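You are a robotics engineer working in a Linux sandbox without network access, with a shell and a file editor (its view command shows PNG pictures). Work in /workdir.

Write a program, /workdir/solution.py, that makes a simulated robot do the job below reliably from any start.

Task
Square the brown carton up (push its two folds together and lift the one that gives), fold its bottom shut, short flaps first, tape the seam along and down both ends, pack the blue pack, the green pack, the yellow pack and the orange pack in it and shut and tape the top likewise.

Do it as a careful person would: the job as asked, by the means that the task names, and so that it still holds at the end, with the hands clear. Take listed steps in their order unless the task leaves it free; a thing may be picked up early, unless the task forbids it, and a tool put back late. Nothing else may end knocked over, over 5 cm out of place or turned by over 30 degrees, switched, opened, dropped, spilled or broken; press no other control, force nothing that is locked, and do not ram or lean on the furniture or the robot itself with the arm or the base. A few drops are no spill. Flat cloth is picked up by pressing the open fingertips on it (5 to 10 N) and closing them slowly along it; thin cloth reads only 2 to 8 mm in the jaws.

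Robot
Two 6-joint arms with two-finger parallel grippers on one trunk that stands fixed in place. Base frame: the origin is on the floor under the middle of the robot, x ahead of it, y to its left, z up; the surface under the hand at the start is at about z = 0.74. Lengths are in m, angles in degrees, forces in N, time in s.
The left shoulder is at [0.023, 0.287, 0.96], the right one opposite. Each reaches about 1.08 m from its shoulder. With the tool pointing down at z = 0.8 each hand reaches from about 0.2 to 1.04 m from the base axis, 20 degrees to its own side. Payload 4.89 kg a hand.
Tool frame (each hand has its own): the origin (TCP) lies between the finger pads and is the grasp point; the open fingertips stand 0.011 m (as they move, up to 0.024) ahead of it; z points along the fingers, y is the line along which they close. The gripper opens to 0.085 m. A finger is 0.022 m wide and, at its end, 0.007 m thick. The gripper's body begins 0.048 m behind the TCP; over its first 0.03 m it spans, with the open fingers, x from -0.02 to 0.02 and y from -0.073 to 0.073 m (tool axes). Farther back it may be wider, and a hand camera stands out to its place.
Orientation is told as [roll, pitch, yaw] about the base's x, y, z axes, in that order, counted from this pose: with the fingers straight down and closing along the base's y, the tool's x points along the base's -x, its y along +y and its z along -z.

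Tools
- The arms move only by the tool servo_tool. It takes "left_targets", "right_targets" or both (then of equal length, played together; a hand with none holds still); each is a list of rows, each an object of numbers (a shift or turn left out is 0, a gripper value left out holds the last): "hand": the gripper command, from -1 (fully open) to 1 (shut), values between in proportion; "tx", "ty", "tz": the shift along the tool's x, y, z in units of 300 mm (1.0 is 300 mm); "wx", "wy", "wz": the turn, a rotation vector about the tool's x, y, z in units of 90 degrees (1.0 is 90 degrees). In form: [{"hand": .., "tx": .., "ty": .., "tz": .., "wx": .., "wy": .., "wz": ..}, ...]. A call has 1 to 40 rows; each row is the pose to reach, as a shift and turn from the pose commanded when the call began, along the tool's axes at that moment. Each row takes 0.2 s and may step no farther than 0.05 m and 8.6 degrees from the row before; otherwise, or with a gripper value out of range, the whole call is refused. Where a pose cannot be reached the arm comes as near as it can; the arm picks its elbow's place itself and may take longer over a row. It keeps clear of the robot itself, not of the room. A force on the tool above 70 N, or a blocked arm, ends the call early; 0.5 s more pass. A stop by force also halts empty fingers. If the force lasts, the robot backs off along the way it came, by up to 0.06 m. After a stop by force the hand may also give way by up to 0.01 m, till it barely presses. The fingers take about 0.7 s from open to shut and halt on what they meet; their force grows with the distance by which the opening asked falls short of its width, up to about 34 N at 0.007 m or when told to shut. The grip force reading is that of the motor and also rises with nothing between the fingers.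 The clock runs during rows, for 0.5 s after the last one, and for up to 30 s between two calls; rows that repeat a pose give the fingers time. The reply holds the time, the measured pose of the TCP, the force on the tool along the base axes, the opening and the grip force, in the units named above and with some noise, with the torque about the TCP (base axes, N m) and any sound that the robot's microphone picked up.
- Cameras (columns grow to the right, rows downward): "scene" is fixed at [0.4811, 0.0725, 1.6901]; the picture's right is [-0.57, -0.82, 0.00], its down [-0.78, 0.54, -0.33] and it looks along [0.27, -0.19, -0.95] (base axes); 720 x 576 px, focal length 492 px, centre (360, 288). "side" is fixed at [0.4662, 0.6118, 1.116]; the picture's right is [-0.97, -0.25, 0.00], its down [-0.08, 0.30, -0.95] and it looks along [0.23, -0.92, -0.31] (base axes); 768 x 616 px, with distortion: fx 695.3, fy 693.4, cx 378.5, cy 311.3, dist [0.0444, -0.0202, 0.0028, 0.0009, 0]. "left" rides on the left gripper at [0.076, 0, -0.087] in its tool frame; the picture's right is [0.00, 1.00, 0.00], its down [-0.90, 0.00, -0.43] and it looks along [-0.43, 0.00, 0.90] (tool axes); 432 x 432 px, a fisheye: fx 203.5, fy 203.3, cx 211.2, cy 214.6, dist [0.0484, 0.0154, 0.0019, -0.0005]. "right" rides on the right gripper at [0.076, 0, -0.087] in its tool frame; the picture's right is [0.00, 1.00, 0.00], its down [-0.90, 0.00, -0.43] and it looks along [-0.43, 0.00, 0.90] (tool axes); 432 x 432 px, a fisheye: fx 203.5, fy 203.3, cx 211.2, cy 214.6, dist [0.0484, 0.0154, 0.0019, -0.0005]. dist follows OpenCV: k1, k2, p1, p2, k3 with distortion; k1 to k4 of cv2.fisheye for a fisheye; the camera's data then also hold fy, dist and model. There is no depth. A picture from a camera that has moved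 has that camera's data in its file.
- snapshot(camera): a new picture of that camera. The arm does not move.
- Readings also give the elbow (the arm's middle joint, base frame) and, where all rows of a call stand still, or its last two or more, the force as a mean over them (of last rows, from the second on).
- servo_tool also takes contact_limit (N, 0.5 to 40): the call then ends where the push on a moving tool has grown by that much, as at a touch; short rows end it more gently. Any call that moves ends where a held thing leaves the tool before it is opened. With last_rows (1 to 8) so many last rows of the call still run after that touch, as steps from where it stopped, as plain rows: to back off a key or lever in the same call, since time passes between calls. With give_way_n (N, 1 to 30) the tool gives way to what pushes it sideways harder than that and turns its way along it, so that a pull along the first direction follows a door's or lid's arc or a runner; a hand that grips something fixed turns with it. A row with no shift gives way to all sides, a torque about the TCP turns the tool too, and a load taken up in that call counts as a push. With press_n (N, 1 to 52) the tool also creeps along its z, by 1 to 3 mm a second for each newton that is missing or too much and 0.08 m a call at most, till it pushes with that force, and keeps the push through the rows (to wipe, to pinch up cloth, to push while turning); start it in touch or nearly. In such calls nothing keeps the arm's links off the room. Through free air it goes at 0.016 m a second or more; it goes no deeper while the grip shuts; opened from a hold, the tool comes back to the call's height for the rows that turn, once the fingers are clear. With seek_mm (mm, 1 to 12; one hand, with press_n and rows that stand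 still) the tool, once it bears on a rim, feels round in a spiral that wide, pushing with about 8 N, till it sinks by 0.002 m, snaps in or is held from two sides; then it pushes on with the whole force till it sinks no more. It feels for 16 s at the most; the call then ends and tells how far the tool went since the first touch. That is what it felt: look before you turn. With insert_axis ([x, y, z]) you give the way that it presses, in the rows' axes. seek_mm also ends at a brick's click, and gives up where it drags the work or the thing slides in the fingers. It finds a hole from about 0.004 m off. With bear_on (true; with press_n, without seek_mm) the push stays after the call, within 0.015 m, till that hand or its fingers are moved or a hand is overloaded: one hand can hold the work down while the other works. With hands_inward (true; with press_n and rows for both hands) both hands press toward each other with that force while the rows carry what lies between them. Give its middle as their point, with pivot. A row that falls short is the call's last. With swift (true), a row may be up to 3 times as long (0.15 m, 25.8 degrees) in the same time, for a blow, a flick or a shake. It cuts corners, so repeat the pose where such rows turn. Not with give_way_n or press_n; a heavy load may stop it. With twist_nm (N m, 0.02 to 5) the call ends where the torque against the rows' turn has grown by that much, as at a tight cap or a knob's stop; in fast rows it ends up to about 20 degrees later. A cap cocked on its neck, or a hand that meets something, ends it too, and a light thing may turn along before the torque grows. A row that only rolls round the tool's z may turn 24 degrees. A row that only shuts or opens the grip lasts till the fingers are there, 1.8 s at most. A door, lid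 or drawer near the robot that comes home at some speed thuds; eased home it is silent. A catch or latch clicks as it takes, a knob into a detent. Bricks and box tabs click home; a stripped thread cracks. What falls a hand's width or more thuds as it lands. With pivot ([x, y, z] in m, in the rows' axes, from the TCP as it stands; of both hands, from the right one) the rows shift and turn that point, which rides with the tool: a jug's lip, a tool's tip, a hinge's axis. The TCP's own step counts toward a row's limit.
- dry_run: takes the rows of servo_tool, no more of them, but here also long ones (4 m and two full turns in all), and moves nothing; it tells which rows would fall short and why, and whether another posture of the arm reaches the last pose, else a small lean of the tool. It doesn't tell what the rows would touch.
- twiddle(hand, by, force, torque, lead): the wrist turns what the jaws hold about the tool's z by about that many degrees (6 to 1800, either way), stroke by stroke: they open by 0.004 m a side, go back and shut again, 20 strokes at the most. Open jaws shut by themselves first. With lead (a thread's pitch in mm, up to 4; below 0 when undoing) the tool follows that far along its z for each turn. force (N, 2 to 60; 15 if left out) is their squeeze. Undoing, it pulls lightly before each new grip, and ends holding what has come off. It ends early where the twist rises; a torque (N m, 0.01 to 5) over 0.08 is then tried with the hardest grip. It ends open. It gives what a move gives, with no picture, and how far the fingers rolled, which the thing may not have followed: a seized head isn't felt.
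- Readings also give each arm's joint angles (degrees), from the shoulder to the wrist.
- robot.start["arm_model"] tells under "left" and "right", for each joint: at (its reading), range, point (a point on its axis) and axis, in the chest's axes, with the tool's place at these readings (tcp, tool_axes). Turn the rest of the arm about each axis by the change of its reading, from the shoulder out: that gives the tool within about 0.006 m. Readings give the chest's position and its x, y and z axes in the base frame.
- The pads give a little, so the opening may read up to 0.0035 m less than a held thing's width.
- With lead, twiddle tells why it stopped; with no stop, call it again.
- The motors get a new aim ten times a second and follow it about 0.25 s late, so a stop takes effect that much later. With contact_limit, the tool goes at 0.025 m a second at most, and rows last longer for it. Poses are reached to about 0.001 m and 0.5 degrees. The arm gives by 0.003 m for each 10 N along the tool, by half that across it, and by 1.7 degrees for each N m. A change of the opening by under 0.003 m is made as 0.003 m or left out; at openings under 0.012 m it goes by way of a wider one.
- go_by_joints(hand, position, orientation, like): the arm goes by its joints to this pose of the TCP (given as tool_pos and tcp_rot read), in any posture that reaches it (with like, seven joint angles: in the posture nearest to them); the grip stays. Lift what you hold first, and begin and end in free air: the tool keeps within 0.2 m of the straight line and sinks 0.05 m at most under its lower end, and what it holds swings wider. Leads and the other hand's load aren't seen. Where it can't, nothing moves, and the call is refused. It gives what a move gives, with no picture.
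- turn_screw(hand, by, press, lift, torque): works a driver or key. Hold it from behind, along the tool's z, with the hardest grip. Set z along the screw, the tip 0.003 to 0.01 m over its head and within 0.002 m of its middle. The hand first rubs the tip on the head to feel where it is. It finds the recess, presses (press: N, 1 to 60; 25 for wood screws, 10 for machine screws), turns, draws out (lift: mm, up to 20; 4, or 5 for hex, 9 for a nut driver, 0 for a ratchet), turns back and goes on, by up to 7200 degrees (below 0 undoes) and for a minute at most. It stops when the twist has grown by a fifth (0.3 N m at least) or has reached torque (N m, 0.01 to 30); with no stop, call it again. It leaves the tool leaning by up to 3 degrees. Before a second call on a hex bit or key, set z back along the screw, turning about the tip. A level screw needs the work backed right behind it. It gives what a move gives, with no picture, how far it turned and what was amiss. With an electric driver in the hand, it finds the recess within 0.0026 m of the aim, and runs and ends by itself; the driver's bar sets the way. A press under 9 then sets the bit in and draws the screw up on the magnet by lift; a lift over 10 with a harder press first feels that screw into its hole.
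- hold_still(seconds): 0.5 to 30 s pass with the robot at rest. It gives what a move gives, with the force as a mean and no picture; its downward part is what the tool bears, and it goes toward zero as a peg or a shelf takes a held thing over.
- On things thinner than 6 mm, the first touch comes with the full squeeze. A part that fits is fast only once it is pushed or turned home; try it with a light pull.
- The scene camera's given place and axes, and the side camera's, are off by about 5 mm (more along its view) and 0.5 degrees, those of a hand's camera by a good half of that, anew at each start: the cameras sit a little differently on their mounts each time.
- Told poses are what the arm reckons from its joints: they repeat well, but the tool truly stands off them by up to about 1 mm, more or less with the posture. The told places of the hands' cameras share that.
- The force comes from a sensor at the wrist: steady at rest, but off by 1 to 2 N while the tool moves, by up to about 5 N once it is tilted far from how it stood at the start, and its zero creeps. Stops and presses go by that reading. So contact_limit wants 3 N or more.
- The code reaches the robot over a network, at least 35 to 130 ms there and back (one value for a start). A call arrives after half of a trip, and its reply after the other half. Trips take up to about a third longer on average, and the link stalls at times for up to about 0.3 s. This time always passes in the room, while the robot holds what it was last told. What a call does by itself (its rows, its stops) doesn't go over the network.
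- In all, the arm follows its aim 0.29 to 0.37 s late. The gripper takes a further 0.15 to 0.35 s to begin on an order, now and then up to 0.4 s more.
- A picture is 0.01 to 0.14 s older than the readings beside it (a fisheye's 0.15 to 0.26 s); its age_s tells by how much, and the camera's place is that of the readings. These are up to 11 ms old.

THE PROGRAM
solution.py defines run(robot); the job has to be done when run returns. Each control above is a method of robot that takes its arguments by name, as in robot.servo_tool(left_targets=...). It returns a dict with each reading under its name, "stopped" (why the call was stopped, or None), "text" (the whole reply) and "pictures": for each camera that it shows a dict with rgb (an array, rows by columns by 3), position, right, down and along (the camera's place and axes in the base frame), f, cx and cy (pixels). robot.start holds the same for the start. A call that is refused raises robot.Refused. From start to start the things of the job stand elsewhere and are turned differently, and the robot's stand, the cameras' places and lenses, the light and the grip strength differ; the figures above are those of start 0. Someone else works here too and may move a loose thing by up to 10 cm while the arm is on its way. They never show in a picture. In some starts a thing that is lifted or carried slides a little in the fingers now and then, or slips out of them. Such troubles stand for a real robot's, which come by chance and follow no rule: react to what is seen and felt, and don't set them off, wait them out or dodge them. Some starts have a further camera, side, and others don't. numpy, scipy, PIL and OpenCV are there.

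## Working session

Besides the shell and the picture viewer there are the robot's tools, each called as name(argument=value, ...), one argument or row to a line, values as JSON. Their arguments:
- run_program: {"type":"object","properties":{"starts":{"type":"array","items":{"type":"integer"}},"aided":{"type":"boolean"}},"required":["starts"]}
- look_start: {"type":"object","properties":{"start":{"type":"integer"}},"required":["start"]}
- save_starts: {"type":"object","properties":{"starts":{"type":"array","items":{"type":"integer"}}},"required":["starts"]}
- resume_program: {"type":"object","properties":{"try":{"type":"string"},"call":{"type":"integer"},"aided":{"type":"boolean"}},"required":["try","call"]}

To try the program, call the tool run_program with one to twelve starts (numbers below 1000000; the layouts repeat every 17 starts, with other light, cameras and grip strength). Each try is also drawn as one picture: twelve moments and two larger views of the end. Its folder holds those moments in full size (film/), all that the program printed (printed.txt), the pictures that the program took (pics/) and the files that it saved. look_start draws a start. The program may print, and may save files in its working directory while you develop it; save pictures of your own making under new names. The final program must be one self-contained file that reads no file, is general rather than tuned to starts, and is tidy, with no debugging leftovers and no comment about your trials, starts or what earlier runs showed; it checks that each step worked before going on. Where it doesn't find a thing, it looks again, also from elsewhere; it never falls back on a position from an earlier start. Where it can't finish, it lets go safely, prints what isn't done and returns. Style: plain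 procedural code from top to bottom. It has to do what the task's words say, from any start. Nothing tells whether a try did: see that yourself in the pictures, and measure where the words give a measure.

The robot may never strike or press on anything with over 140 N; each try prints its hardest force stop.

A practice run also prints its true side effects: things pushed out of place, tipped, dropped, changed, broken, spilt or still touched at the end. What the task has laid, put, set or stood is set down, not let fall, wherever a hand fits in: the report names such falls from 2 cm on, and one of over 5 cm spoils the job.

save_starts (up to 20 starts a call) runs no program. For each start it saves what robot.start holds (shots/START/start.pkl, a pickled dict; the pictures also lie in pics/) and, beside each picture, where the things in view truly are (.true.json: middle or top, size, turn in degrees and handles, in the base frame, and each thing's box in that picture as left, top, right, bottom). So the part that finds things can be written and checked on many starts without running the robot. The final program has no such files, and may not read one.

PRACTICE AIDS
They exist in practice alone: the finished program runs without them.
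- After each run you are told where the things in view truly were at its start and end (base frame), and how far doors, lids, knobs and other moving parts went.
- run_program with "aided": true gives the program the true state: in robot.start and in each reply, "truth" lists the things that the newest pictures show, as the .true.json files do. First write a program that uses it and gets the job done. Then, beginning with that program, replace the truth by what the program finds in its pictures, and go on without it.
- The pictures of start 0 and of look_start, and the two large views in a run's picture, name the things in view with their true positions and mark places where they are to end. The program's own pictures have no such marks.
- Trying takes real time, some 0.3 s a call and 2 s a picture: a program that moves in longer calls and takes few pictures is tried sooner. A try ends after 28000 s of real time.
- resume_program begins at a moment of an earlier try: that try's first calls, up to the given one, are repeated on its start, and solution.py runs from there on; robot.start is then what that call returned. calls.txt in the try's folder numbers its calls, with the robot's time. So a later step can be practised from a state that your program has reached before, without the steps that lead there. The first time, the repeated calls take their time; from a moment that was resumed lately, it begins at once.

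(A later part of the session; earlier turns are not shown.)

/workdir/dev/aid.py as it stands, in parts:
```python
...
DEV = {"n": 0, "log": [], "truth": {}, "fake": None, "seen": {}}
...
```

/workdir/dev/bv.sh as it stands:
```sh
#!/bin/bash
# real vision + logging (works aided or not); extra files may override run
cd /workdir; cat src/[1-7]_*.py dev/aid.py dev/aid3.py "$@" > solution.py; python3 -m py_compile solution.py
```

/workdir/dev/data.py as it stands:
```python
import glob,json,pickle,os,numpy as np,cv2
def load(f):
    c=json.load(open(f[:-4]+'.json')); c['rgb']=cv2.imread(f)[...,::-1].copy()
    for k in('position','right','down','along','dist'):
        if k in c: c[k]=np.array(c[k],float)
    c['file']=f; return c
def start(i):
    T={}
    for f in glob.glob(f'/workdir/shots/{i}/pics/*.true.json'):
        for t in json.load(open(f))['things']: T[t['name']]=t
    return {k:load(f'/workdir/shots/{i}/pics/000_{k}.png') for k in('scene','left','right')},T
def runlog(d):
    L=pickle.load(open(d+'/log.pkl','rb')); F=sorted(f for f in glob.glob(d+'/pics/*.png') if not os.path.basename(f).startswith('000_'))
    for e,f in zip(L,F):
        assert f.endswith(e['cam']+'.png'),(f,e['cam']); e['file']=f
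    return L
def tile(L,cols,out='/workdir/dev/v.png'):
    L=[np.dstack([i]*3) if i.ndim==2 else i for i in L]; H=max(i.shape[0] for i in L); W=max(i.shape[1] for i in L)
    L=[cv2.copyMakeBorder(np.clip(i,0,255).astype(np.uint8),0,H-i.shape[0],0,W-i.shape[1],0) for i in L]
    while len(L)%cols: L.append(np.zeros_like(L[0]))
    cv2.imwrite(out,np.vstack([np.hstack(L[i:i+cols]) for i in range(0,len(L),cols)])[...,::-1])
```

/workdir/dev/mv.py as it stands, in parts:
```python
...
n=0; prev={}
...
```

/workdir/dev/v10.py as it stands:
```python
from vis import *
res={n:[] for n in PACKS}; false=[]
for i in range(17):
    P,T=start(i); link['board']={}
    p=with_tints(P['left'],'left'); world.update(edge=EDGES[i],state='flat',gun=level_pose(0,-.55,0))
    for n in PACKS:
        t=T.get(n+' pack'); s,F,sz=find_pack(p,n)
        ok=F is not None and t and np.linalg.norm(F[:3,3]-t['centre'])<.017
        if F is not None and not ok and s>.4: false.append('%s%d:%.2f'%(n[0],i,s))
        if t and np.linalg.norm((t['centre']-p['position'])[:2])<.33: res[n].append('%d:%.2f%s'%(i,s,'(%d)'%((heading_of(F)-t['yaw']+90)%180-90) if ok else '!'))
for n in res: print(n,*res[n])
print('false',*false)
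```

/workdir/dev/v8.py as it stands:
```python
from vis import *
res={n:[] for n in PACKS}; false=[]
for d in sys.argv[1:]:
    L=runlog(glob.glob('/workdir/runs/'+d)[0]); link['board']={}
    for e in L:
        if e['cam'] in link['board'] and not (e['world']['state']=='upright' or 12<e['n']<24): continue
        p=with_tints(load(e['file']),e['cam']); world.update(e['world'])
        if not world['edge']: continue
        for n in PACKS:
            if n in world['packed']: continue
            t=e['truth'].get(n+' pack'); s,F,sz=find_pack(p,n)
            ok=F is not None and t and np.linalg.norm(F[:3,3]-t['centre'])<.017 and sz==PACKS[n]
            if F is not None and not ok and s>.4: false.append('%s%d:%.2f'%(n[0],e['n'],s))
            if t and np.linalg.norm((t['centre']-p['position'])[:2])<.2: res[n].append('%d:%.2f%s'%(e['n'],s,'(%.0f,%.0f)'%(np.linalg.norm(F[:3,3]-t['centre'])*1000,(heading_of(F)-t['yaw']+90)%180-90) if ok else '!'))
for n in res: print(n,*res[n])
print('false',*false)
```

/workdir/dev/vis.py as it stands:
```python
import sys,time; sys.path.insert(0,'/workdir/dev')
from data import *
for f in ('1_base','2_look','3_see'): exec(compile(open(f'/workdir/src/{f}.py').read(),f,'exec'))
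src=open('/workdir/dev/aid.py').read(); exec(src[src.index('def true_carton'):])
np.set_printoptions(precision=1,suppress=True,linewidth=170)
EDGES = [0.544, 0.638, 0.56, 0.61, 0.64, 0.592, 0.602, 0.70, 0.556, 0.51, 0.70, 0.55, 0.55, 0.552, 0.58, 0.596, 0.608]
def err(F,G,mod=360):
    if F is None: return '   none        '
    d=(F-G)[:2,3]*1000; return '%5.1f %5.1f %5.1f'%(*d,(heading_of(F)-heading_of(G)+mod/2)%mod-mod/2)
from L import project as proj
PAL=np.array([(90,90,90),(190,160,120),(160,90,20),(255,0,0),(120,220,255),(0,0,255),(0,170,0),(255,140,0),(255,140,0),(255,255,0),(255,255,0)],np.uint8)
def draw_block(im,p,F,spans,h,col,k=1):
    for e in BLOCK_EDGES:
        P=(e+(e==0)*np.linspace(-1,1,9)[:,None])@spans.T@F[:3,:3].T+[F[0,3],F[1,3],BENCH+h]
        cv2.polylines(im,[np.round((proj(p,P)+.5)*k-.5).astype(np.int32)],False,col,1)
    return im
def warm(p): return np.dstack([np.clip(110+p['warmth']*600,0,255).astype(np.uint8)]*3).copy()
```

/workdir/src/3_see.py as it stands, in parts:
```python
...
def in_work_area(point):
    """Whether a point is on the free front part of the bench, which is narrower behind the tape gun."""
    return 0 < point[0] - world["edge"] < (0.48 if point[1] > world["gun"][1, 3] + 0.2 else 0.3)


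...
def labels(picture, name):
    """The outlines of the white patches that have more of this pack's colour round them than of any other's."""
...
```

View /workdir/dev/v.png

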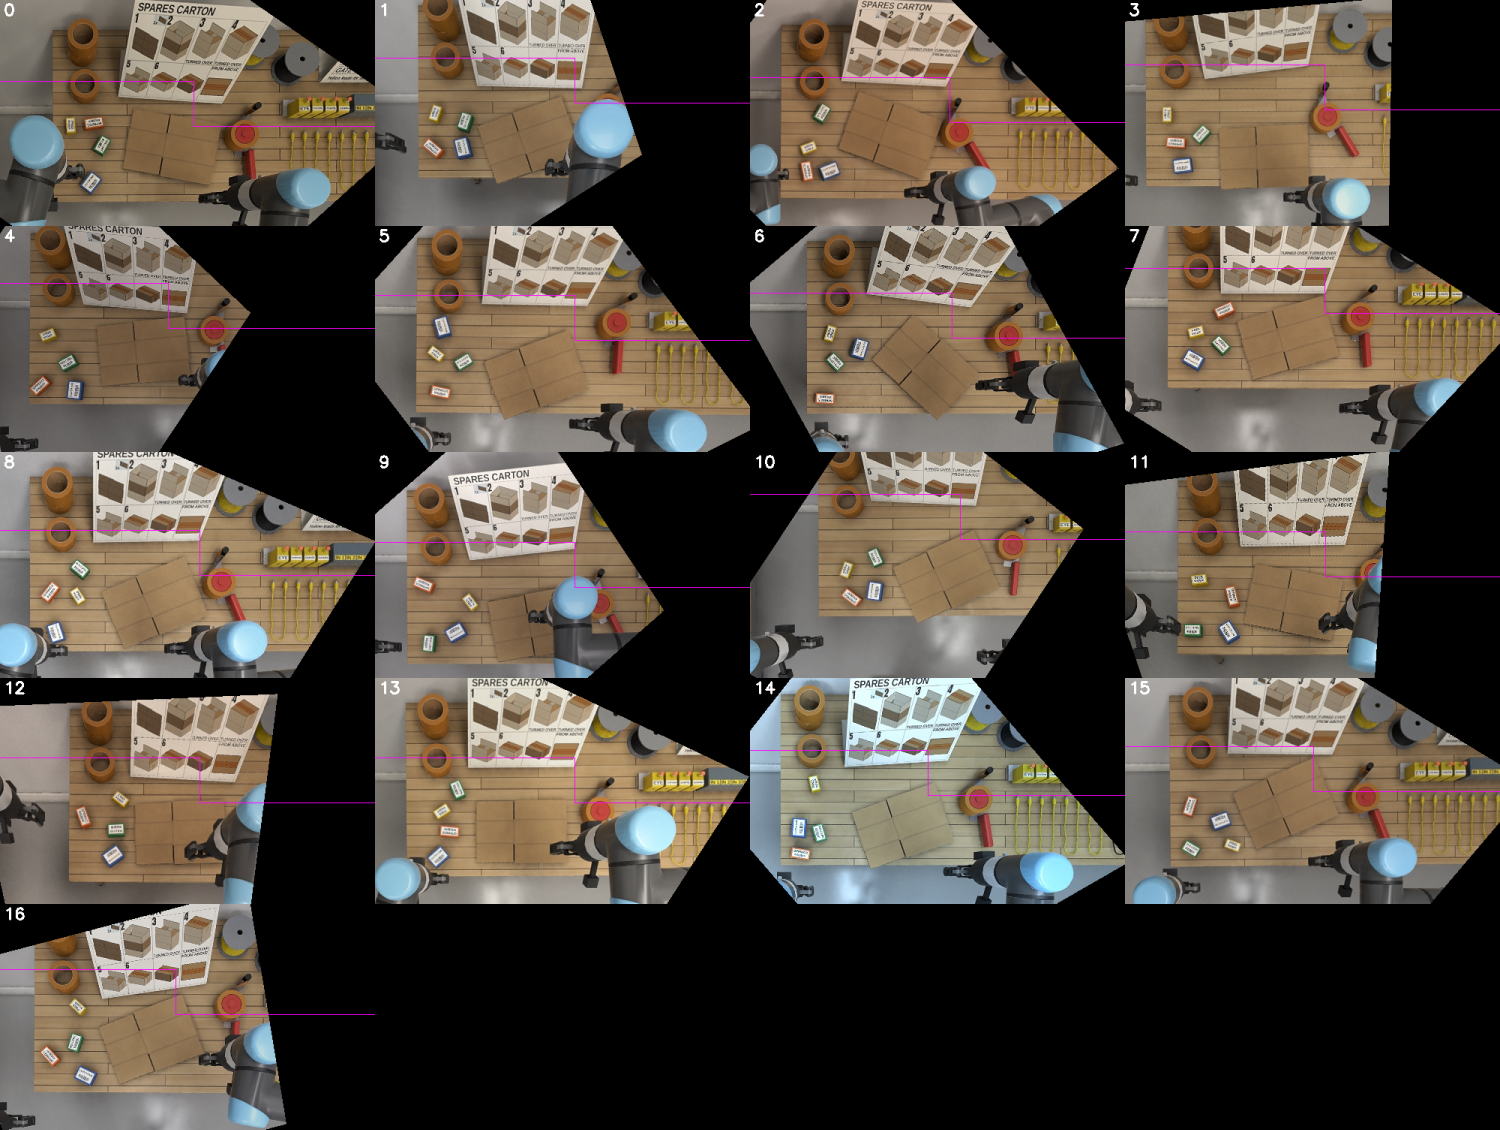

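```bash
cd /workdir
dev/bv.sh
```

```text
(no output)
```

run_program(
  starts=[1,2,7,9],
  aided=true,
)

```text
start 1: the program ran to its end; ended at 981 s after 492 calls; force stops 0; side effects: none; picture: runs/028_start1/film.png
truly, at the start (base frame, m): brown carton middle [0.769, -0.147, 0.742], turned -72.0 degrees; blue pack middle [0.76, 0.042, 0.757], turned -166.0 degrees; brown carton inside top [0.729, -0.16, 0.818], turned -72.0 degrees; green pack middle [0.863, 0.034, 0.755], turned 162.0 degrees; yellow pack middle [0.898, 0.149, 0.753], turned 161.0 degrees; orange pack middle [0.761, 0.16, 0.754], turned 49.0 degrees; brown carton back bottom flap middle [0.735, -0.316, 0.751], turned to 0.0 degrees (shut 90.0, open 0.0); brown carton right bottom flap middle [0.748, -0.343, 0.744], turned to -0.0 degrees (shut 90.0, open 0.0); brown carton front bottom flap middle [0.687, -0.174, 0.742], turned to 0.0 degrees (shut 90.0, open 0.0); brown carton left bottom flap middle [0.681, -0.144, 0.748], turned to 0.0 degrees (shut 90.0, open 0.0); brown carton back wall middle [0.816, -0.289, 0.751], turned to 178.0 degrees (shut 90.0, open 0.0); brown carton left wall middle [0.76, -0.118, 0.748], turned to 2.0 degrees (shut 90.0, open 0.0); brown carton left top flap middle [0.838, -0.092, 0.748], turned to 0.0 degrees (shut 90.0, open 0.0); brown carton right wall middle [0.826, -0.318, 0.744], turned to 2.0 degrees (shut 90.0, open 0.0); brown carton front top flap middle [0.851, -0.119, 0.742], turned to 0.0 degrees (shut 90.0, open 0.0)
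truly, at the end (base frame, m): brown carton middle [0.709, -0.225, 0.864], turned -43.0 degrees; blue pack middle [0.76, 0.042, 0.757], turned -166.0 degrees; brown carton inside top [0.761, -0.169, 0.906], turned -43.0 degrees; green pack middle [0.863, 0.034, 0.755], turned 162.0 degrees; yellow pack middle [0.898, 0.149, 0.753], turned 161.0 degrees; orange pack middle [0.761, 0.16, 0.754], turned 49.0 degrees
truly, parts that move: brown carton back bottom flap turns from 90 (shut) to 0 (open) degrees: 0 at the start, 0 to 90.4 on the way, 90.2 at the end; brown carton right bottom flap turns from 90 (shut) to 0 (open) degrees: -0 at the start, -0 to 93.6 on the way, 89.9 at the end; brown carton front bottom flap turns from 90 (shut) to 0 (open) degrees: 0 at the start, 0 to 90.3 on the way, 90.2 at the end; brown carton left bottom flap turns from 90 (shut) to 0 (open) degrees: 0 at the start, 0 to 93.7 on the way, 89.9 at the end; brown carton back wall turns from 90 (shut) to 0 (open) degrees: 178 at the start, 45 to 178 on the way, 92.1 at the end; brown carton left wall turns from 90 (shut) to 0 (open) degrees: 2 at the start, 2 to 135.1 on the way, 87.9 at the end; brown carton left top flap turns from 90 (shut) to 0 (open) degrees: 0 at the start, 0 to 0 on the way, 0 at the end; brown carton right wall turns from 90 (shut) to 0 (open) degrees: 2 at the start, 2 to 135.1 on the way, 87.9 at the end
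Trying to shut and tape its bottom: the tape is not along the seam and down both ends.
Trying to shut and tape its bottom: the tape is not along the seam and down both ends.
Trying to shut and tape its bottom: the tape is not along the seam and down both ends.
Trying to shut and tape its bottom: no tape comes off the roll.
Trying to shut and tape its bottom: the tape is not along the seam and down both ends.
Not done: shut and tape its bottom; lay it on its side; stand it upright; set it ready for packing; pack the blue pack; pack the green pack; pack the yellow pack; pack the orange pack; shut and tape its top; take the hands clear.

start 2: the program ran to its end; ended at 938 s after 417 calls; force stops 0; side effects: none; picture: runs/028_start2/film.png
truly, at the start (base frame, m): blue pack middle [0.656, 0.085, 0.757], turned -68.0 degrees; brown carton inside top [0.789, -0.075, 0.818], turned -109.0 degrees; green pack middle [0.884, 0.115, 0.755], turned -31.0 degrees; yellow pack middle [0.748, 0.169, 0.753], turned 111.0 degrees; orange pack middle [0.655, 0.175, 0.754], turned 11.0 degrees; brown carton back bottom flap middle [0.697, -0.201, 0.751], turned to 0.0 degrees (shut 90.0, open 0.0); brown carton right bottom flap middle [0.691, -0.231, 0.744], turned to -0.0 degrees (shut 90.0, open 0.0); brown carton front bottom flap middle [0.747, -0.06, 0.742], turned to 0.0 degrees (shut 90.0, open 0.0); brown carton back wall middle [0.778, -0.23, 0.751], turned to 178.0 degrees (shut 90.0, open 0.0); brown carton right wall middle [0.768, -0.259, 0.744], turned to 2.0 degrees (shut 90.0, open 0.0); brown carton left bottom flap middle [0.761, -0.033, 0.748], turned to 0.0 degrees (shut 90.0, open 0.0); brown carton left wall middle [0.838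, -0.06, 0.748], turned to 2.0 degrees (shut 90.0, open 0.0); brown carton back top flap middle [0.86, -0.259, 0.751], turned to 0.0 degrees (shut 90.0, open 0.0); brown carton right top flap middle [0.846, -0.286, 0.744], turned to -0.0 degrees (shut 90.0, open 0.0)
truly, at the end (base frame, m): brown carton middle [0.763, -0.089, 0.79], turned -45.0 degrees; blue pack middle [0.679, -0.111, 0.764], turned 135.0 degrees; brown carton inside top [0.709, -0.143, 0.748], turned -45.0 degrees; green pack middle [0.748, -0.178, 0.762], turned -45.0 degrees; yellow pack middle [0.747, -0.178, 0.79], turned 135.0 degrees; orange pack middle [0.682, -0.111, 0.795], turned 135.0 degrees
truly, parts that move: brown carton back bottom flap turns from 90 (shut) to 0 (open) degrees: 0 at the start, 0 to 90.4 on the way, 90 at the end; brown carton right bottom flap turns from 90 (shut) to 0 (open) degrees: -0 at the start, -0 to 92.1 on the way, 89.7 at the end; brown carton front bottom flap turns from 90 (shut) to 0 (open) degrees: 0 at the start, 0 to 90.3 on the way, 90 at the end; brown carton back wall turns from 90 (shut) to 0 (open) degrees: 178 at the start, 45 to 178 on the way, 92.2 at the end; brown carton right wall turns from 90 (shut) to 0 (open) degrees: 2 at the start, 2 to 135.1 on the way, 87.8 at the end; brown carton left bottom flap turns from 90 (shut) to 0 (open) degrees: 0 at the start, 0 to 92.1 on the way, 89.7 at the end; brown carton left wall turns from 90 (shut) to 0 (open) degrees: 2 at the start, 2 to 135.1 on the way, 87.8 at the end; brown carton back top flap turns from 90 (shut) to 0 (open) degrees: 0 at the start, -1.5 to 90.3 on the way, 90 at the end
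Trying to pack the green pack: the green pack has slipped out of the fingers.
The carton is packed, shut and taped.

start 7: the program ran to its end; ended at 1137 s after 495 calls; force stops 0; side effects: none; picture: runs/028_start7/film.png
truly, at the start (base frame, m): brown carton middle [0.876, -0.182, 0.742], turned -74.0 degrees; blue pack middle [0.805, 0.122, 0.757], turned 61.0 degrees; brown carton inside top [0.836, -0.193, 0.818], turned -74.0 degrees; green pack middle [0.864, 0.014, 0.755], turned 45.0 degrees; yellow pack middle [0.916, 0.112, 0.753], turned -76.0 degrees; orange pack middle [1.002, 0.0, 0.754], turned -66.0 degrees; brown carton back bottom flap middle [0.834, -0.349, 0.751], turned to 0.0 degrees (shut 90.0, open 0.0); brown carton right bottom flap middle [0.846, -0.377, 0.744], turned to -0.0 degrees (shut 90.0, open 0.0); brown carton front bottom flap middle [0.793, -0.205, 0.742], turned to 0.0 degrees (shut 90.0, open 0.0); brown carton left bottom flap middle [0.789, -0.175, 0.748], turned to 0.0 degrees (shut 90.0, open 0.0); brown carton back wall middle [0.917, -0.326, 0.751], turned to 178.0 degrees (shut 90.0, open 0.0); brown carton right wall middle [0.926, -0.355, 0.744], turned to 2.0 degrees (shut 90.0, open 0.0)
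truly, at the end (base frame, m): brown carton middle [0.874, -0.131, 0.79], turned -47.0 degrees; blue pack middle [0.784, -0.15, 0.764], turned 134.0 degrees; brown carton inside top [0.818, -0.183, 0.748], turned -47.0 degrees; green pack middle [0.854, -0.222, 0.762], turned 134.0 degrees; yellow pack middle [0.854, -0.222, 0.79], turned -46.0 degrees; orange pack middle [0.785, -0.152, 0.795], turned 134.0 degrees
truly, parts that move: brown carton back bottom flap turns from 90 (shut) to 0 (open) degrees: 0 at the start, -0.1 to 90.4 on the way, 90 at the end; brown carton right bottom flap turns from 90 (shut) to 0 (open) degrees: -0 at the start, -0 to 94.1 on the way, 89.7 at the end; brown carton front bottom flap turns from 90 (shut) to 0 (open) degrees: 0 at the start, -0.3 to 90.3 on the way, 90 at the end; brown carton left bottom flap turns from 90 (shut) to 0 (open) degrees: 0 at the start, 0 to 94.1 on the way, 89.7 at the end; brown carton back wall turns from 90 (shut) to 0 (open) degrees: 178 at the start, 45 to 178 on the way, 92.5 at the end; brown carton right wall turns from 90 (shut) to 0 (open) degrees: 2 at the start, 2 to 135.1 on the way, 87.5 at the end; brown carton left wall turns from 90 (shut) to 0 (open) degrees: 2 at the start, 2 to 135.1 on the way, 87.5 at the end; brown carton back top flap turns from 90 (shut) to 0 (open) degrees: 0 at the start, -0.6 to 90.3 on the way, 90.1 at the end
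Trying to pack the green pack: the green pack is not between the fingers.
The carton is packed, shut and taped.

start 9: the program ran to its end; ended at 1465 s after 703 calls; force stops 0; side effects: none; picture: runs/028_start9/film.png
truly, at the start (base frame, m): brown carton middle [0.647, -0.168, 0.742], turned -80.0 degrees; blue pack middle [0.625, 0.077, 0.757], turned 120.0 degrees; brown carton inside top [0.605, -0.176, 0.818], turned -80.0 degrees; green pack middle [0.582, 0.184, 0.755], turned 174.0 degrees; yellow pack middle [0.744, 0.021, 0.753], turned 37.0 degrees; orange pack middle [0.813, 0.204, 0.754], turned 68.0 degrees; brown carton back wall middle [0.672, -0.316, 0.751], turned to 178.0 degrees (shut 90.0, open 0.0); brown carton back bottom flap middle [0.587, -0.331, 0.751], turned to 0.0 degrees (shut 90.0, open 0.0); brown carton right wall middle [0.678, -0.346, 0.744], turned to 2.0 degrees (shut 90.0, open 0.0); brown carton right bottom flap middle [0.596, -0.36, 0.744], turned to -0.0 degrees (shut 90.0, open 0.0); brown carton back top flap middle [0.757, -0.301, 0.751], turned to 0.0 degrees (shut 90.0, open 0.0); brown carton front bottom flap middle [0.561, -0.183, 0.742], turned to 0.0 degrees (shut 90.0, open 0.0); brown carton left wall middle [0.641, -0.139, 0.748], turned to 2.0 degrees (shut 90.0, open 0.0); brown carton left bottom flap middle [0.56, -0.153, 0.748], turned to 0.0 degrees (shut 90.0, open 0.0); brown carton front top flap middle [0.732, -0.153, 0.742], turned to 0.0 degrees (shut 90.0, open 0.0); brown carton left top flap middle [0.723, -0.124, 0.748], turned to 0.0 degrees (shut 90.0, open 0.0)
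truly, at the end (base frame, m): brown carton middle [0.773, -0.138, 0.79], turned -45.0 degrees; blue pack middle [0.688, -0.161, 0.764], turned 134.0 degrees; brown carton inside top [0.718, -0.192, 0.748], turned -45.0 degrees; green pack middle [0.756, -0.229, 0.762], turned 134.0 degrees; yellow pack middle [0.756, -0.232, 0.79], turned 135.0 degrees; orange pack middle [0.688, -0.161, 0.795], turned -46.0 degrees
truly, parts that move: brown carton back wall turns from 90 (shut) to 0 (open) degrees: 178 at the start, 44.9 to 178 on the way, 92 at the end; brown carton back bottom flap turns from 90 (shut) to 0 (open) degrees: 0 at the start, 0 to 90.4 on the way, 90 at the end; brown carton right wall turns from 90 (shut) to 0 (open) degrees: 2 at the start, 2 to 135.1 on the way, 88 at the end; brown carton right bottom flap turns from 90 (shut) to 0 (open) degrees: -0 at the start, -0 to 92.6 on the way, 89.7 at the end; brown carton back top flap turns from 90 (shut) to 0 (open) degrees: 0 at the start, -0.6 to 90.3 on the way, 90.2 at the end; brown carton front bottom flap turns from 90 (shut) to 0 (open) degrees: 0 at the start, 0 to 90.3 on the way, 90 at the end; brown carton left wall turns from 90 (shut) to 0 (open) degrees: 2 at the start, 2 to 135.1 on the way, 88 at the end; brown carton left bottom flap turns from 90 (shut) to 0 (open) degrees: 0 at the start, 0 to 93 on the way, 89.7 at the end
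Trying to pack the blue pack: the fingers have come down on the blue pack.
Trying to shut and tape its top: the tape gun has slipped out of the fingers.
Trying to shut and tape its top: the tape is not along the seam and down both ends.
Trying to shut and tape its top: the tape is not along the seam and down both ends.
Trying to shut and tape its top: no tape comes off the roll.
Trying to shut and tape its top: no tape comes off the roll.
Not done: shut and tape its top; take the hands clear.
```

View /workdir/runs/028_start2/film.png

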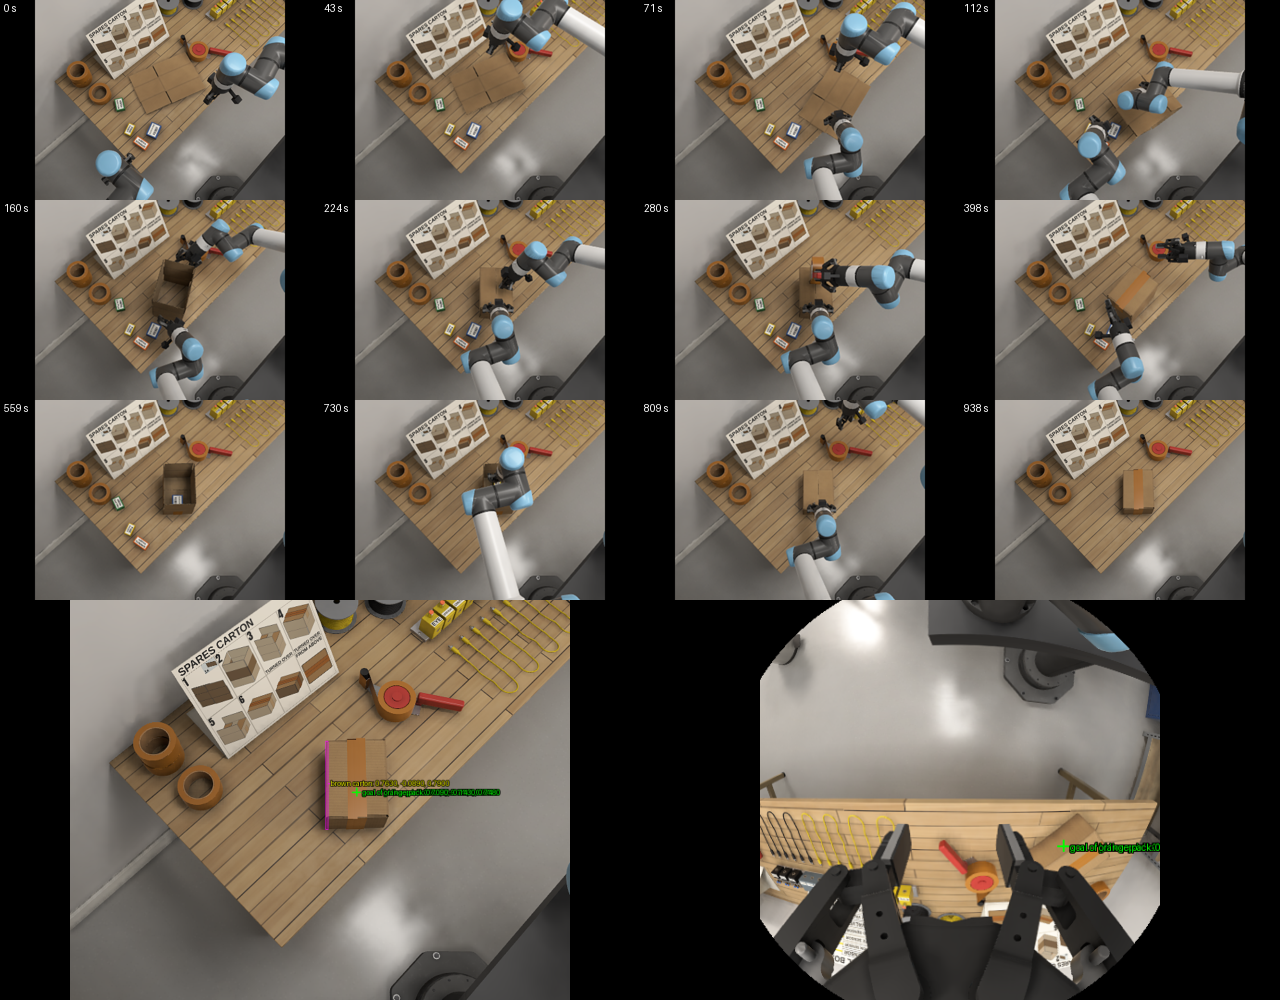

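```bash
cd /workdir; cat dev/mv.py; grep -n "==\|Trying\|tape \|handle\|heard" runs/028_start1/moves.txt | cut -c1-200 | head -70
```

```text
import sys,re
# mv.py run from to [skip-regex]
import glob
d=sorted(glob.glob('/workdir/runs/%s*'%sys.argv[1]))[0]; a,b=int(sys.argv[2]),int(sys.argv[3]); skip=sys.argv[4] if len(sys.argv)>4 else r'grip:|rise:|travel:'
n=0; prev={}
for l in open(d+'/moves.txt'):
    m=re.match(r'(\d+) t(\d+) (.*?) \| l (\[.*?\]) F(\[.*?\]) g(\S+) r (\[.*?\]) F(\[.*?\]) g(\S+)(.*)',l)
    if m:
        n=int(m[1]); o=[]
        for h,(p,F,g) in(('l',m.group(4,5,6)),('r',m.group(7,8,9))):
            p=eval(p);F=eval(F)
            if h not in prev or max(abs(x-y) for x,y in zip(p,prev[h][0]))>.0006 or max(abs(x-y) for x,y in zip(F,prev[h][1]))>1.2: o.append('%s %d,%d,%d F%.0f,%.0f,%.0f'%(h,*[round(x*1000) for x in p],*F))
            prev[h]=p,F
        if a<=n<=b and (not re.search(skip,m[3]) or m[10].strip()): print(n,re.sub(r':\d+','',m[3]).split()[0],*o,m[10].strip().replace('heard: ','').replace('stopped in ','')[:70])
    elif a<=n<=b: print(l.rstrip()[:200].replace('0.','.'))
1:== 0 draw the hands back
5:== 3 find the things on the bench
25:== 17 square the carton up
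59:== 47 stand it bottom up
73:== 58 shut and tape its bottom
120:   >> 104 tape 0.0
128:   >> 112 handle [ 4.5 -0.4 -1.8  1.7] (array([1. , 1.6, 0.1]), 0)
132:   >> 116 handle [ 8.6 -1.5 14.7 19.7] (array([ -2.8,   1.8, -31.7]), 108)
134:   >> 118 handle [ 7.8 -1.3 14.7 20.5] (array([ -2.3,   0.9, -31.2]), 91)
136:   >> 120 handle [ 8.  -1.4 14.3 18.4] (array([ -1.9,   1.9, -31.1]), 90)
141:   >> 125 handle [ 8.2 -1.8 14.  16.4] (array([ -2. ,   2.6, -31.4]), 91)
142:126 t261 roll:1106 lay_strip:1118 shut_and_tape:1153 | l [0.6906, -0.1026, 0.9359] F[-0.1, 0.6, 17.6] g0.0516 r [0.7755, -0.1995, 1.1347] F[2.4, -0.8, 1.4] g0.0244  heard: rip, rip, rip, rip
146:   >> 130 handle [ 8.  -1.3 13.7 15.7] (array([ -2. ,   1.8, -31.6]), 92)
157:   >> 141 handle [ 7.4 -1.1 13.6 11.9] (array([ -1.5,   1.1, -31.6]), 92)
158:142 t286 roll:1106 lay_strip:1137 shut_and_tape:1153 | l [0.7621, -0.0785, 0.9366] F[0.3, -0.6, 13.6] g0.0000 r [0.584, -0.0021, 1.0826] F[2.1, -1.1, 2.2] g0.0221  heard: snap, rip, rip
159:   >> 143 handle [ 8.4 -1.  -1.6  8.2] (array([  3. ,   2. , -24.5]), 90)
161:   >> 145 handle [ 8.5  1.4 -1.  10.4] (array([  3.5,   0.4, -25.3]), 92)
163:   >> 147 handle [ 8.5  1.4 -1.1  9.9] (array([  3.6,   0.6, -25.2]), 91)
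165:   >> 149 handle [ 8.4  1.4 -0.9 10.8] (array([  3.5,   0.4, -25.3]), 91)
166:150 t301 roll:1106 lay_strip:1142 shut_and_tape:1153 | l [0.7621, -0.0786, 0.9366] F[0.1, -0.4, 13.7] g0.0000 r [0.5828, -0.0186, 1.0429] F[-0.6, 1.5, -3.5] g0.0221  heard: snap
167:   >> 151 handle [ 8.3  1.4 -1.  10.7] (array([  3.5,   0.1, -25.5]), 91)
173:   >> 157 handle [ 8.9  0.9 -1.   9.7] (array([  3.3,   0.7, -25.1]), 11)
180:   >> 163 tape 0.45
182:   >> 165 tape 0.2
183:   >> 165 tape 1.0
185:Trying to shut and tape its bottom: the tape is not along the seam and down both ends.
188:   >> 168 tape 0.45
213:   >> 192 tape 0.45
221:   >> 200 handle [ 4.5  1.  -2.8  2.4] (array([0.6, 1.3, 0.2]), 0)
225:   >> 204 handle [4.5 0.  1.3 2.7] (array([ 1.6,  0.7, -2. ]), 92)
227:   >> 206 handle [4.6 0.  1.3 2.3] (array([ 1.2,  1.7, -2.2]), 92)
229:   >> 208 handle [4.5 0.  1.3 2.7] (array([ 0.8,  1.1, -1.7]), 92)
234:   >> 213 handle [ 4.5 -0.5  1.3  2.2] (array([ 1.7,  1.8, -2.3]), 93)
235:214 t432 roll:1106 lay_strip:1118 shut_and_tape:1153 | l [0.6899, -0.1063, 0.9358] F[-0.7, 0.1, 16.7] g0.0512 r [0.7884, -0.194, 1.1325] F[1.8, 0.0, -2.8] g0.0221  heard: rip, rip, rip
236:215 t433 bear:347 lay_strip:1120 shut_and_tape:1153 | l [0.6899, -0.1063, 0.9359] F[-0.5, 0.0, 16.3] g0.0512 r [0.7879, -0.1938, 1.1321] F[0.9, 1.1, 4.0] g0.0221  heard: rip
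237:   >> 216 handle [4.3 0.  0.8 0.1] (array([ 1.4,  1.5, -2.3]), 92)
248:   >> 227 handle [ 4.1  0.   0.5 -0.3] (array([ 0.6,  1.2, -2.4]), 94)
249:228 t456 roll:1106 lay_strip:1137 shut_and_tape:1153 | l [0.7651, -0.0795, 0.9365] F[-0.3, -0.5, 14.2] g0.0000 r [0.594, -0.0047, 1.0809] F[2.2, -1.2, 1.4] g0.0221  heard: snap
250:   >> 229 handle [ 4.2 -0.2 -1.8  2.8] (array([ 1.1,  1. , -0.7]), 92)
251:230 t464 roll:1106 lay_strip:1138 shut_and_tape:1153 | l [0.7652, -0.0797, 0.9365] F[-0.3, -0.8, 14.4] g0.0000 r [0.5631, 0.0152, 0.9972] F[-2.0, 2.8, -2.3] g0.0232  heard: rip, rip, rip
252:   >> 231 handle [ 4.7  3.5 -2.5  2.9] (array([ 2. , -0.8,  1.3]), 92)
254:   >> 233 handle [ 4.6  3.5 -2.8  1.4] (array([ 2. , -1.7,  1.3]), 92)
256:   >> 235 handle [ 4.6  3.4 -2.6  2.6] (array([ 2.1, -1.2,  1.2]), 91)
257:236 t469 roll:1106 lay_strip:1142 shut_and_tape:1153 | l [0.7652, -0.0798, 0.9365] F[0.2, -1.1, 13.9] g0.0000 r [0.5972, -0.0174, 1.0379] F[-1.4, 2.5, -3.5] g0.0232  heard: snap
258:   >> 237 handle [ 4.6  3.2 -2.6  2.6] (array([ 1.8, -0.9,  1.1]), 91)
264:   >> 243 handle [8.4 0.4 2.6 3.6] (array([ 4.5,  1.2, -6.8]), 5)
271:   >> 249 tape 0.55
273:   >> 251 tape 0.2
274:   >> 251 tape 1.0
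276:Trying to shut and tape its bottom: the tape is not along the seam and down both ends.
279:   >> 254 tape 0.55
307:   >> 281 tape 0.55
315:   >> 289 handle [ 4.7  0.4 -2.   3.1] (array([1.1, 0.9, 0.4]), 0)
319:   >> 293 handle [4.6 0.  0.9 2. ] (array([ 1.7,  0.8, -1.2]), 92)
321:   >> 295 handle [ 4.6 -0.   1.   2.3] (array([ 1.8,  1.5, -1.5]), 93)
323:   >> 297 handle [ 4.7 -0.   0.9  2.2] (array([ 1.5,  1. , -1.3]), 93)
327:   >> 301 handle [ 4.6 -0.7  0.8  1.5] (array([ 0.7,  1.5, -1.7]), 93)
328:302 t601 roll:1106 lay_strip:1118 shut_and_tape:1153 | l [0.6919, -0.1043, 0.9361] F[-2.0, 0.9, 18.0] g0.0512 r [0.7889, -0.1962, 1.1326] F[1.7, 0.0, -2.7] g0.0221  heard: rip, rip
329:303 t602 bear:347 lay_strip:1120 shut_and_tape:1153 | l [0.6919, -0.1044, 0.9361] F[-0.9, 0.2, 17.7] g0.0512 r [0.7872, -0.196, 1.1322] F[0.8, 1.0, 4.0] g0.0221  heard: rip
330:   >> 304 handle [ 4.3 -0.1  0.4 -0.3] (array([ 1.5,  0.9, -0.8]), 93)
341:   >> 315 handle [ 4.3 -0.1  0.3 -0.3] (array([ 0.9,  1.3, -1.2]), 95)
342:316 t624 roll:1106 lay_strip:1137 shut_and_tape:1153 | l [0.7664, -0.0805, 0.9366] F[-0.3, -0.5, 13.4] g0.0000 r [0.5944, -0.0054, 1.0812] F[2.2, -1.1, 0.4] g0.0221  heard: snap
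343:   >> 317 handle [ 4.3 -0.4 -1.2  1.8] (array([ 1.8,  1.1, -0.1]), 92)
344:318 t632 roll:1106 lay_strip:1138 shut_and_tape:1153 | l [0.7665, -0.0807, 0.9367] F[0.1, -1.3, 13.1] g0.0000 r [0.5641, 0.0145, 0.9969] F[-1.8, 3.6, -2.2] g0.0232  heard: rip, rip, rip
345:   >> 319 handle [ 4.7  3.3 -2.1  2.2] (array([ 1.8, -1.1,  1.7]), 92)
347:   >> 321 handle [ 4.9  3.3 -2.1  3.3] (array([ 2.5, -1.8,  1.9]), 92)
348:322 t636 roll:1106 lay_strip:1142 shut_and_tape:1153 | l [0.7665, -0.0808, 0.9367] F[0.1, -1.0, 13.5] g0.0000 r [0.5888, -0.0103, 1.0289] F[-0.6, 1.7, -4.0] g0.0232  heard: snap
349:   >> 323 handle [ 4.8  3.2 -2.1  3.3] (array([ 2.8, -1.2,  1.9]), 91)
355:   >> 329 handle [9.  0.4 1.9 2. ] (array([ 5.8,  0.5, -5.6]), 4)
362:   >> 335 tape 0.55
```

```bash
cd /workdir; python3 dev/mv.py 028_start1 108 166 'zzz'; cat dev/show.py; ls runs/028_start1/pics | grep png | tr '\n' ' ' | cut -c1-900
```

```text
108 travel r 800,-552,1000 F2,-1,1 
109 come_down r 801,-553,831 F2,-1,1 
110 take_gun r 800,-554,771 F2,-1,1 
111 grip r 800,-553,771 F2,-1,1 
   >> 112 handle [ 4.5 -.4 -1.8  1.7] (array([1. , 1.6, .1]), 0)
113 take_gun r 800,-553,801 F1,-1,-3 
114 rise r 799,-554,970 F2,-1,-4 
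115 travel r 897,-312,1170 F1,1,-2 
   >> 116 handle [ 8.6 -1.5 14.7 19.7] (array([ -2.8,   1.8, -31.7]), 108)
117 roll r 877,-304,1079 F0,0,-3 
   >> 118 handle [ 7.8 -1.3 14.7 2.5] (array([ -2.3,   .9, -31.2]), 91)
119 roll r 872,-302,1073 F1,1,-3 
   >> 120 handle [ 8.  -1.4 14.3 18.4] (array([ -1.9,   1.9, -31.1]), 90)
121 roll r 859,-286,1073 F2,-0,-3 
122 bear r 857,-284,1074 F2,-2,-3 
123 bear r 855,-281,1074 F3,-3,-3 
124 bear l 690,-102,936 F-2,4,19 r 852,-280,1074 F5,-4,-3 
   >> 125 handle [ 8.2 -1.8 14.  16.4] (array([ -2. ,   2.6, -31.4]), 91)
126 roll l 691,-103,936 F-0,1,18 r 776,-200,1135 F2,-1,1 rip, rip, rip, rip
127 bear 
128 bear r 776,-200,1135 F1,-0,5 
129 bear r 775,-200,1135 F2,-0,3 
   >> 130 handle [ 8.  -1.3 13.7 15.7] (array([ -2. ,   1.8, -31.6]), 92)
131 roll r 724,-148,1130 F2,-1,1 
132 lay_strip l 683,-94,950 F0,-0,-1 r 724,-148,1130 F2,-1,-0 row 4 (left hand): the held thing left the tool; the commanded pose is
133 lay_strip l 676,-87,970 F0,-1,0 r 724,-148,1130 F2,-0,-2 
134 grip 
135 lay_strip l 762,-79,952 F-0,-1,1 
136 lay_strip l 762,-79,940 F-1,0,1 
137 bear l 762,-79,938 F1,-0,4 
138 bear l 762,-79,937 F0,-1,9 
139 bear l 762,-78,937 F-0,0,13 
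140 bear 
   >> 141 handle [ 7.4 -1.1 13.6 11.9] (array([ -1.5,   1.1, -31.6]), 92)
142 roll r 584,-2,1083 F2,-1,2 snap, rip, rip
   >> 143 handle [ 8.4 -1.  -1.6  8.2] (array([  3. ,   2. , -24.5]), 90)
144 roll r 551,18,1001 F0,-0,-2 
   >> 145 handle [ 8.5  1.4 -1.  1.4] (array([  3.5,   .4, -25.3]), 92)
146 roll r 564,1,1022 F0,0,-4 
   >> 147 handle [ 8.5  1.4 -1.1  9.9] (array([  3.6,   .6, -25.2]), 91)
148 roll r 575,-9,1034 F1,1,-3 
   >> 149 handle [ 8.4  1.4 -.9 1.8] (array([  3.5,   .4, -25.3]), 91)
150 roll r 583,-19,1043 F-1,2,-4 snap
   >> 151 handle [ 8.3  1.4 -1.  1.7] (array([  3.5,   .1, -25.5]), 91)
152 roll r 558,6,1048 F2,-1,-4 
153 lay_strip r 557,7,1148 F2,-1,-3 
154 rise l 762,-79,1025 F0,0,0 
155 travel l 401,451,1098 F0,-0,0 
156 travel r 806,-551,997 F2,-1,-3 
   >> 157 handle [ 8.9  .9 -1.   9.7] (array([  3.3,   .7, -25.1]), 11)
158 put_gun_back r 795,-551,805 F2,-1,-2 
159 put_gun_back r 796,-551,799 F2,-1,-2 row 4 (right hand): the force on the tool changed by as much as was as
160 grip r 796,-551,799 F2,-1,0 
161 rise r 798,-550,1000 F2,-1,1 
162 travel r 796,-161,1156 F0,-1,0 
   >> 163 carton bottom up .67 [ .7585 -.1735] -44.7 | moved -1.2 .0 h-.1 | err -.5 -1.3 h-.9  {'backB': 9.1, 'rightB': 89.8, 'frontB': 9.1, 'leftB': 89.8, 'right wall': 88.0, 'frontT': 1.4}
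   >> 163 tape .45
164 travel r 913,-365,1078 F-0,1,1 
   >> 165 tape .2
   >> 165 tape 1.0
166 travel r 400,-498,1101 F0,-0,0 
Trying to shut and tape its bottom: the tape is not along the seam and down both ends.
import cv2, numpy as np, sys, glob
# usage: show.py out scale cols files...   (file[:x0,y0,x1,y1])
out,sc,cols=sys.argv[1],float(sys.argv[2]),int(sys.argv[3])
L=[]
for f in sys.argv[4:]:
    f,*c=f.split(':')
    for g in sorted(glob.glob(f)):
        im=cv2.imread(g)
        if c:
            x0,y0,x1,y1=map(int,c[0].split(',')); im=im[y0:y1,x0:x1]
        im=cv2.resize(im,None,fx=sc,fy=sc,interpolation=cv2.INTER_CUBIC if sc>1 else cv2.INTER_AREA)
        cv2.putText(im,g.split('/')[-1][:-4],(4,16),0,.55,(0,255,0),2); L.append(im)
H=max(i.shape[0] for i in L); W=max(i.shape[1] for i in L)
L=[cv2.copyMakeBorder(i,0,H-i.shape[0],0,W-i.shape[1],0) for i in L]
while len(L)%cols: L.append(np.zeros_like(L[0]))
cv2.imwrite(out,np.vstack([np.hstack(L[i:i+cols]) for i in range(0,len(L),cols)]))
000_left.png 000_right.png 000_scene.png 000_side.png 006_right.png 009_right.png 011_right.png 014_right.png 018_left.png 020_left.png 024_right.png 043_right.png 061_right.png 064_right.png 076_right.png 077_right.png 088_right.png 130_right.png 134_right.png 140_right.png 144_right.png 147_right.png 149_right.png 154_right.png 160_right.png 172_right.png 174_right.png 177_right.png 179_right.png 181_right.png 183_right.png 190_right.png 197_right.png 199_right.png 202_right.png 229_right.png 232_right.png 237_right.png 242_right.png 244_right.png 246_right.png 251_right.png 254_right.png 266_right.png 268_right.png 270_right.png 273_right.png 275_right.png 277_right.png 283_right.png 290_right.png 292_right.png 295_right.png 324_right.png 327_right.png 333_right.png 337_right.png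 339_right.png 341_right.png 345_right.png 348_right.png 360_right.png 362_right.png 364_right.png 366_righ
```

```bash
cd /workdir; sed -i "s/l.rstrip()\[:200\].replace('0.','.')/re.sub(r'(?<![0-9])0\\\\.','.',l.rstrip()[:200])/" dev/mv.py; tail -1 dev/mv.py
cat > dev/pic.py <<'E'
import sys,glob; sys.path.insert(0,'/workdir/dev')
from data import *
# pic.py scale cols RUN n[:x0,y0,x1,y1] ... (n = DEV call numbers); RUN may change in between
sc,cols=float(sys.argv[1]),int(sys.argv[2]); L=[]
for a in sys.argv[3:]:
    if 'start' in a: log={e['n']:e for e in runlog(sorted(glob.glob('/workdir/runs/%s'%a))[0])}; continue
    n,*c=a.split(':'); im=cv2.imread(log[int(n)]['file'])[...,::-1]
    if c: x0,y0,x1,y1=map(int,c[0].split(',')); im=im[y0:y1,x0:x1]
    im=cv2.resize(im,None,fx=sc,fy=sc,interpolation=cv2.INTER_CUBIC if sc>1 else cv2.INTER_AREA); cv2.putText(im,n,(4,16),0,.55,(0,255,0),2); L.append(im)
tile(L,cols)
E
python3 dev/pic.py 1 3 028_start1 130 141 143 163 165 249 251 335
```

```text
    elif a<=n<=b: print(re.sub(r'(?<![0-9])0\.','.',l.rstrip()[:200]))
```

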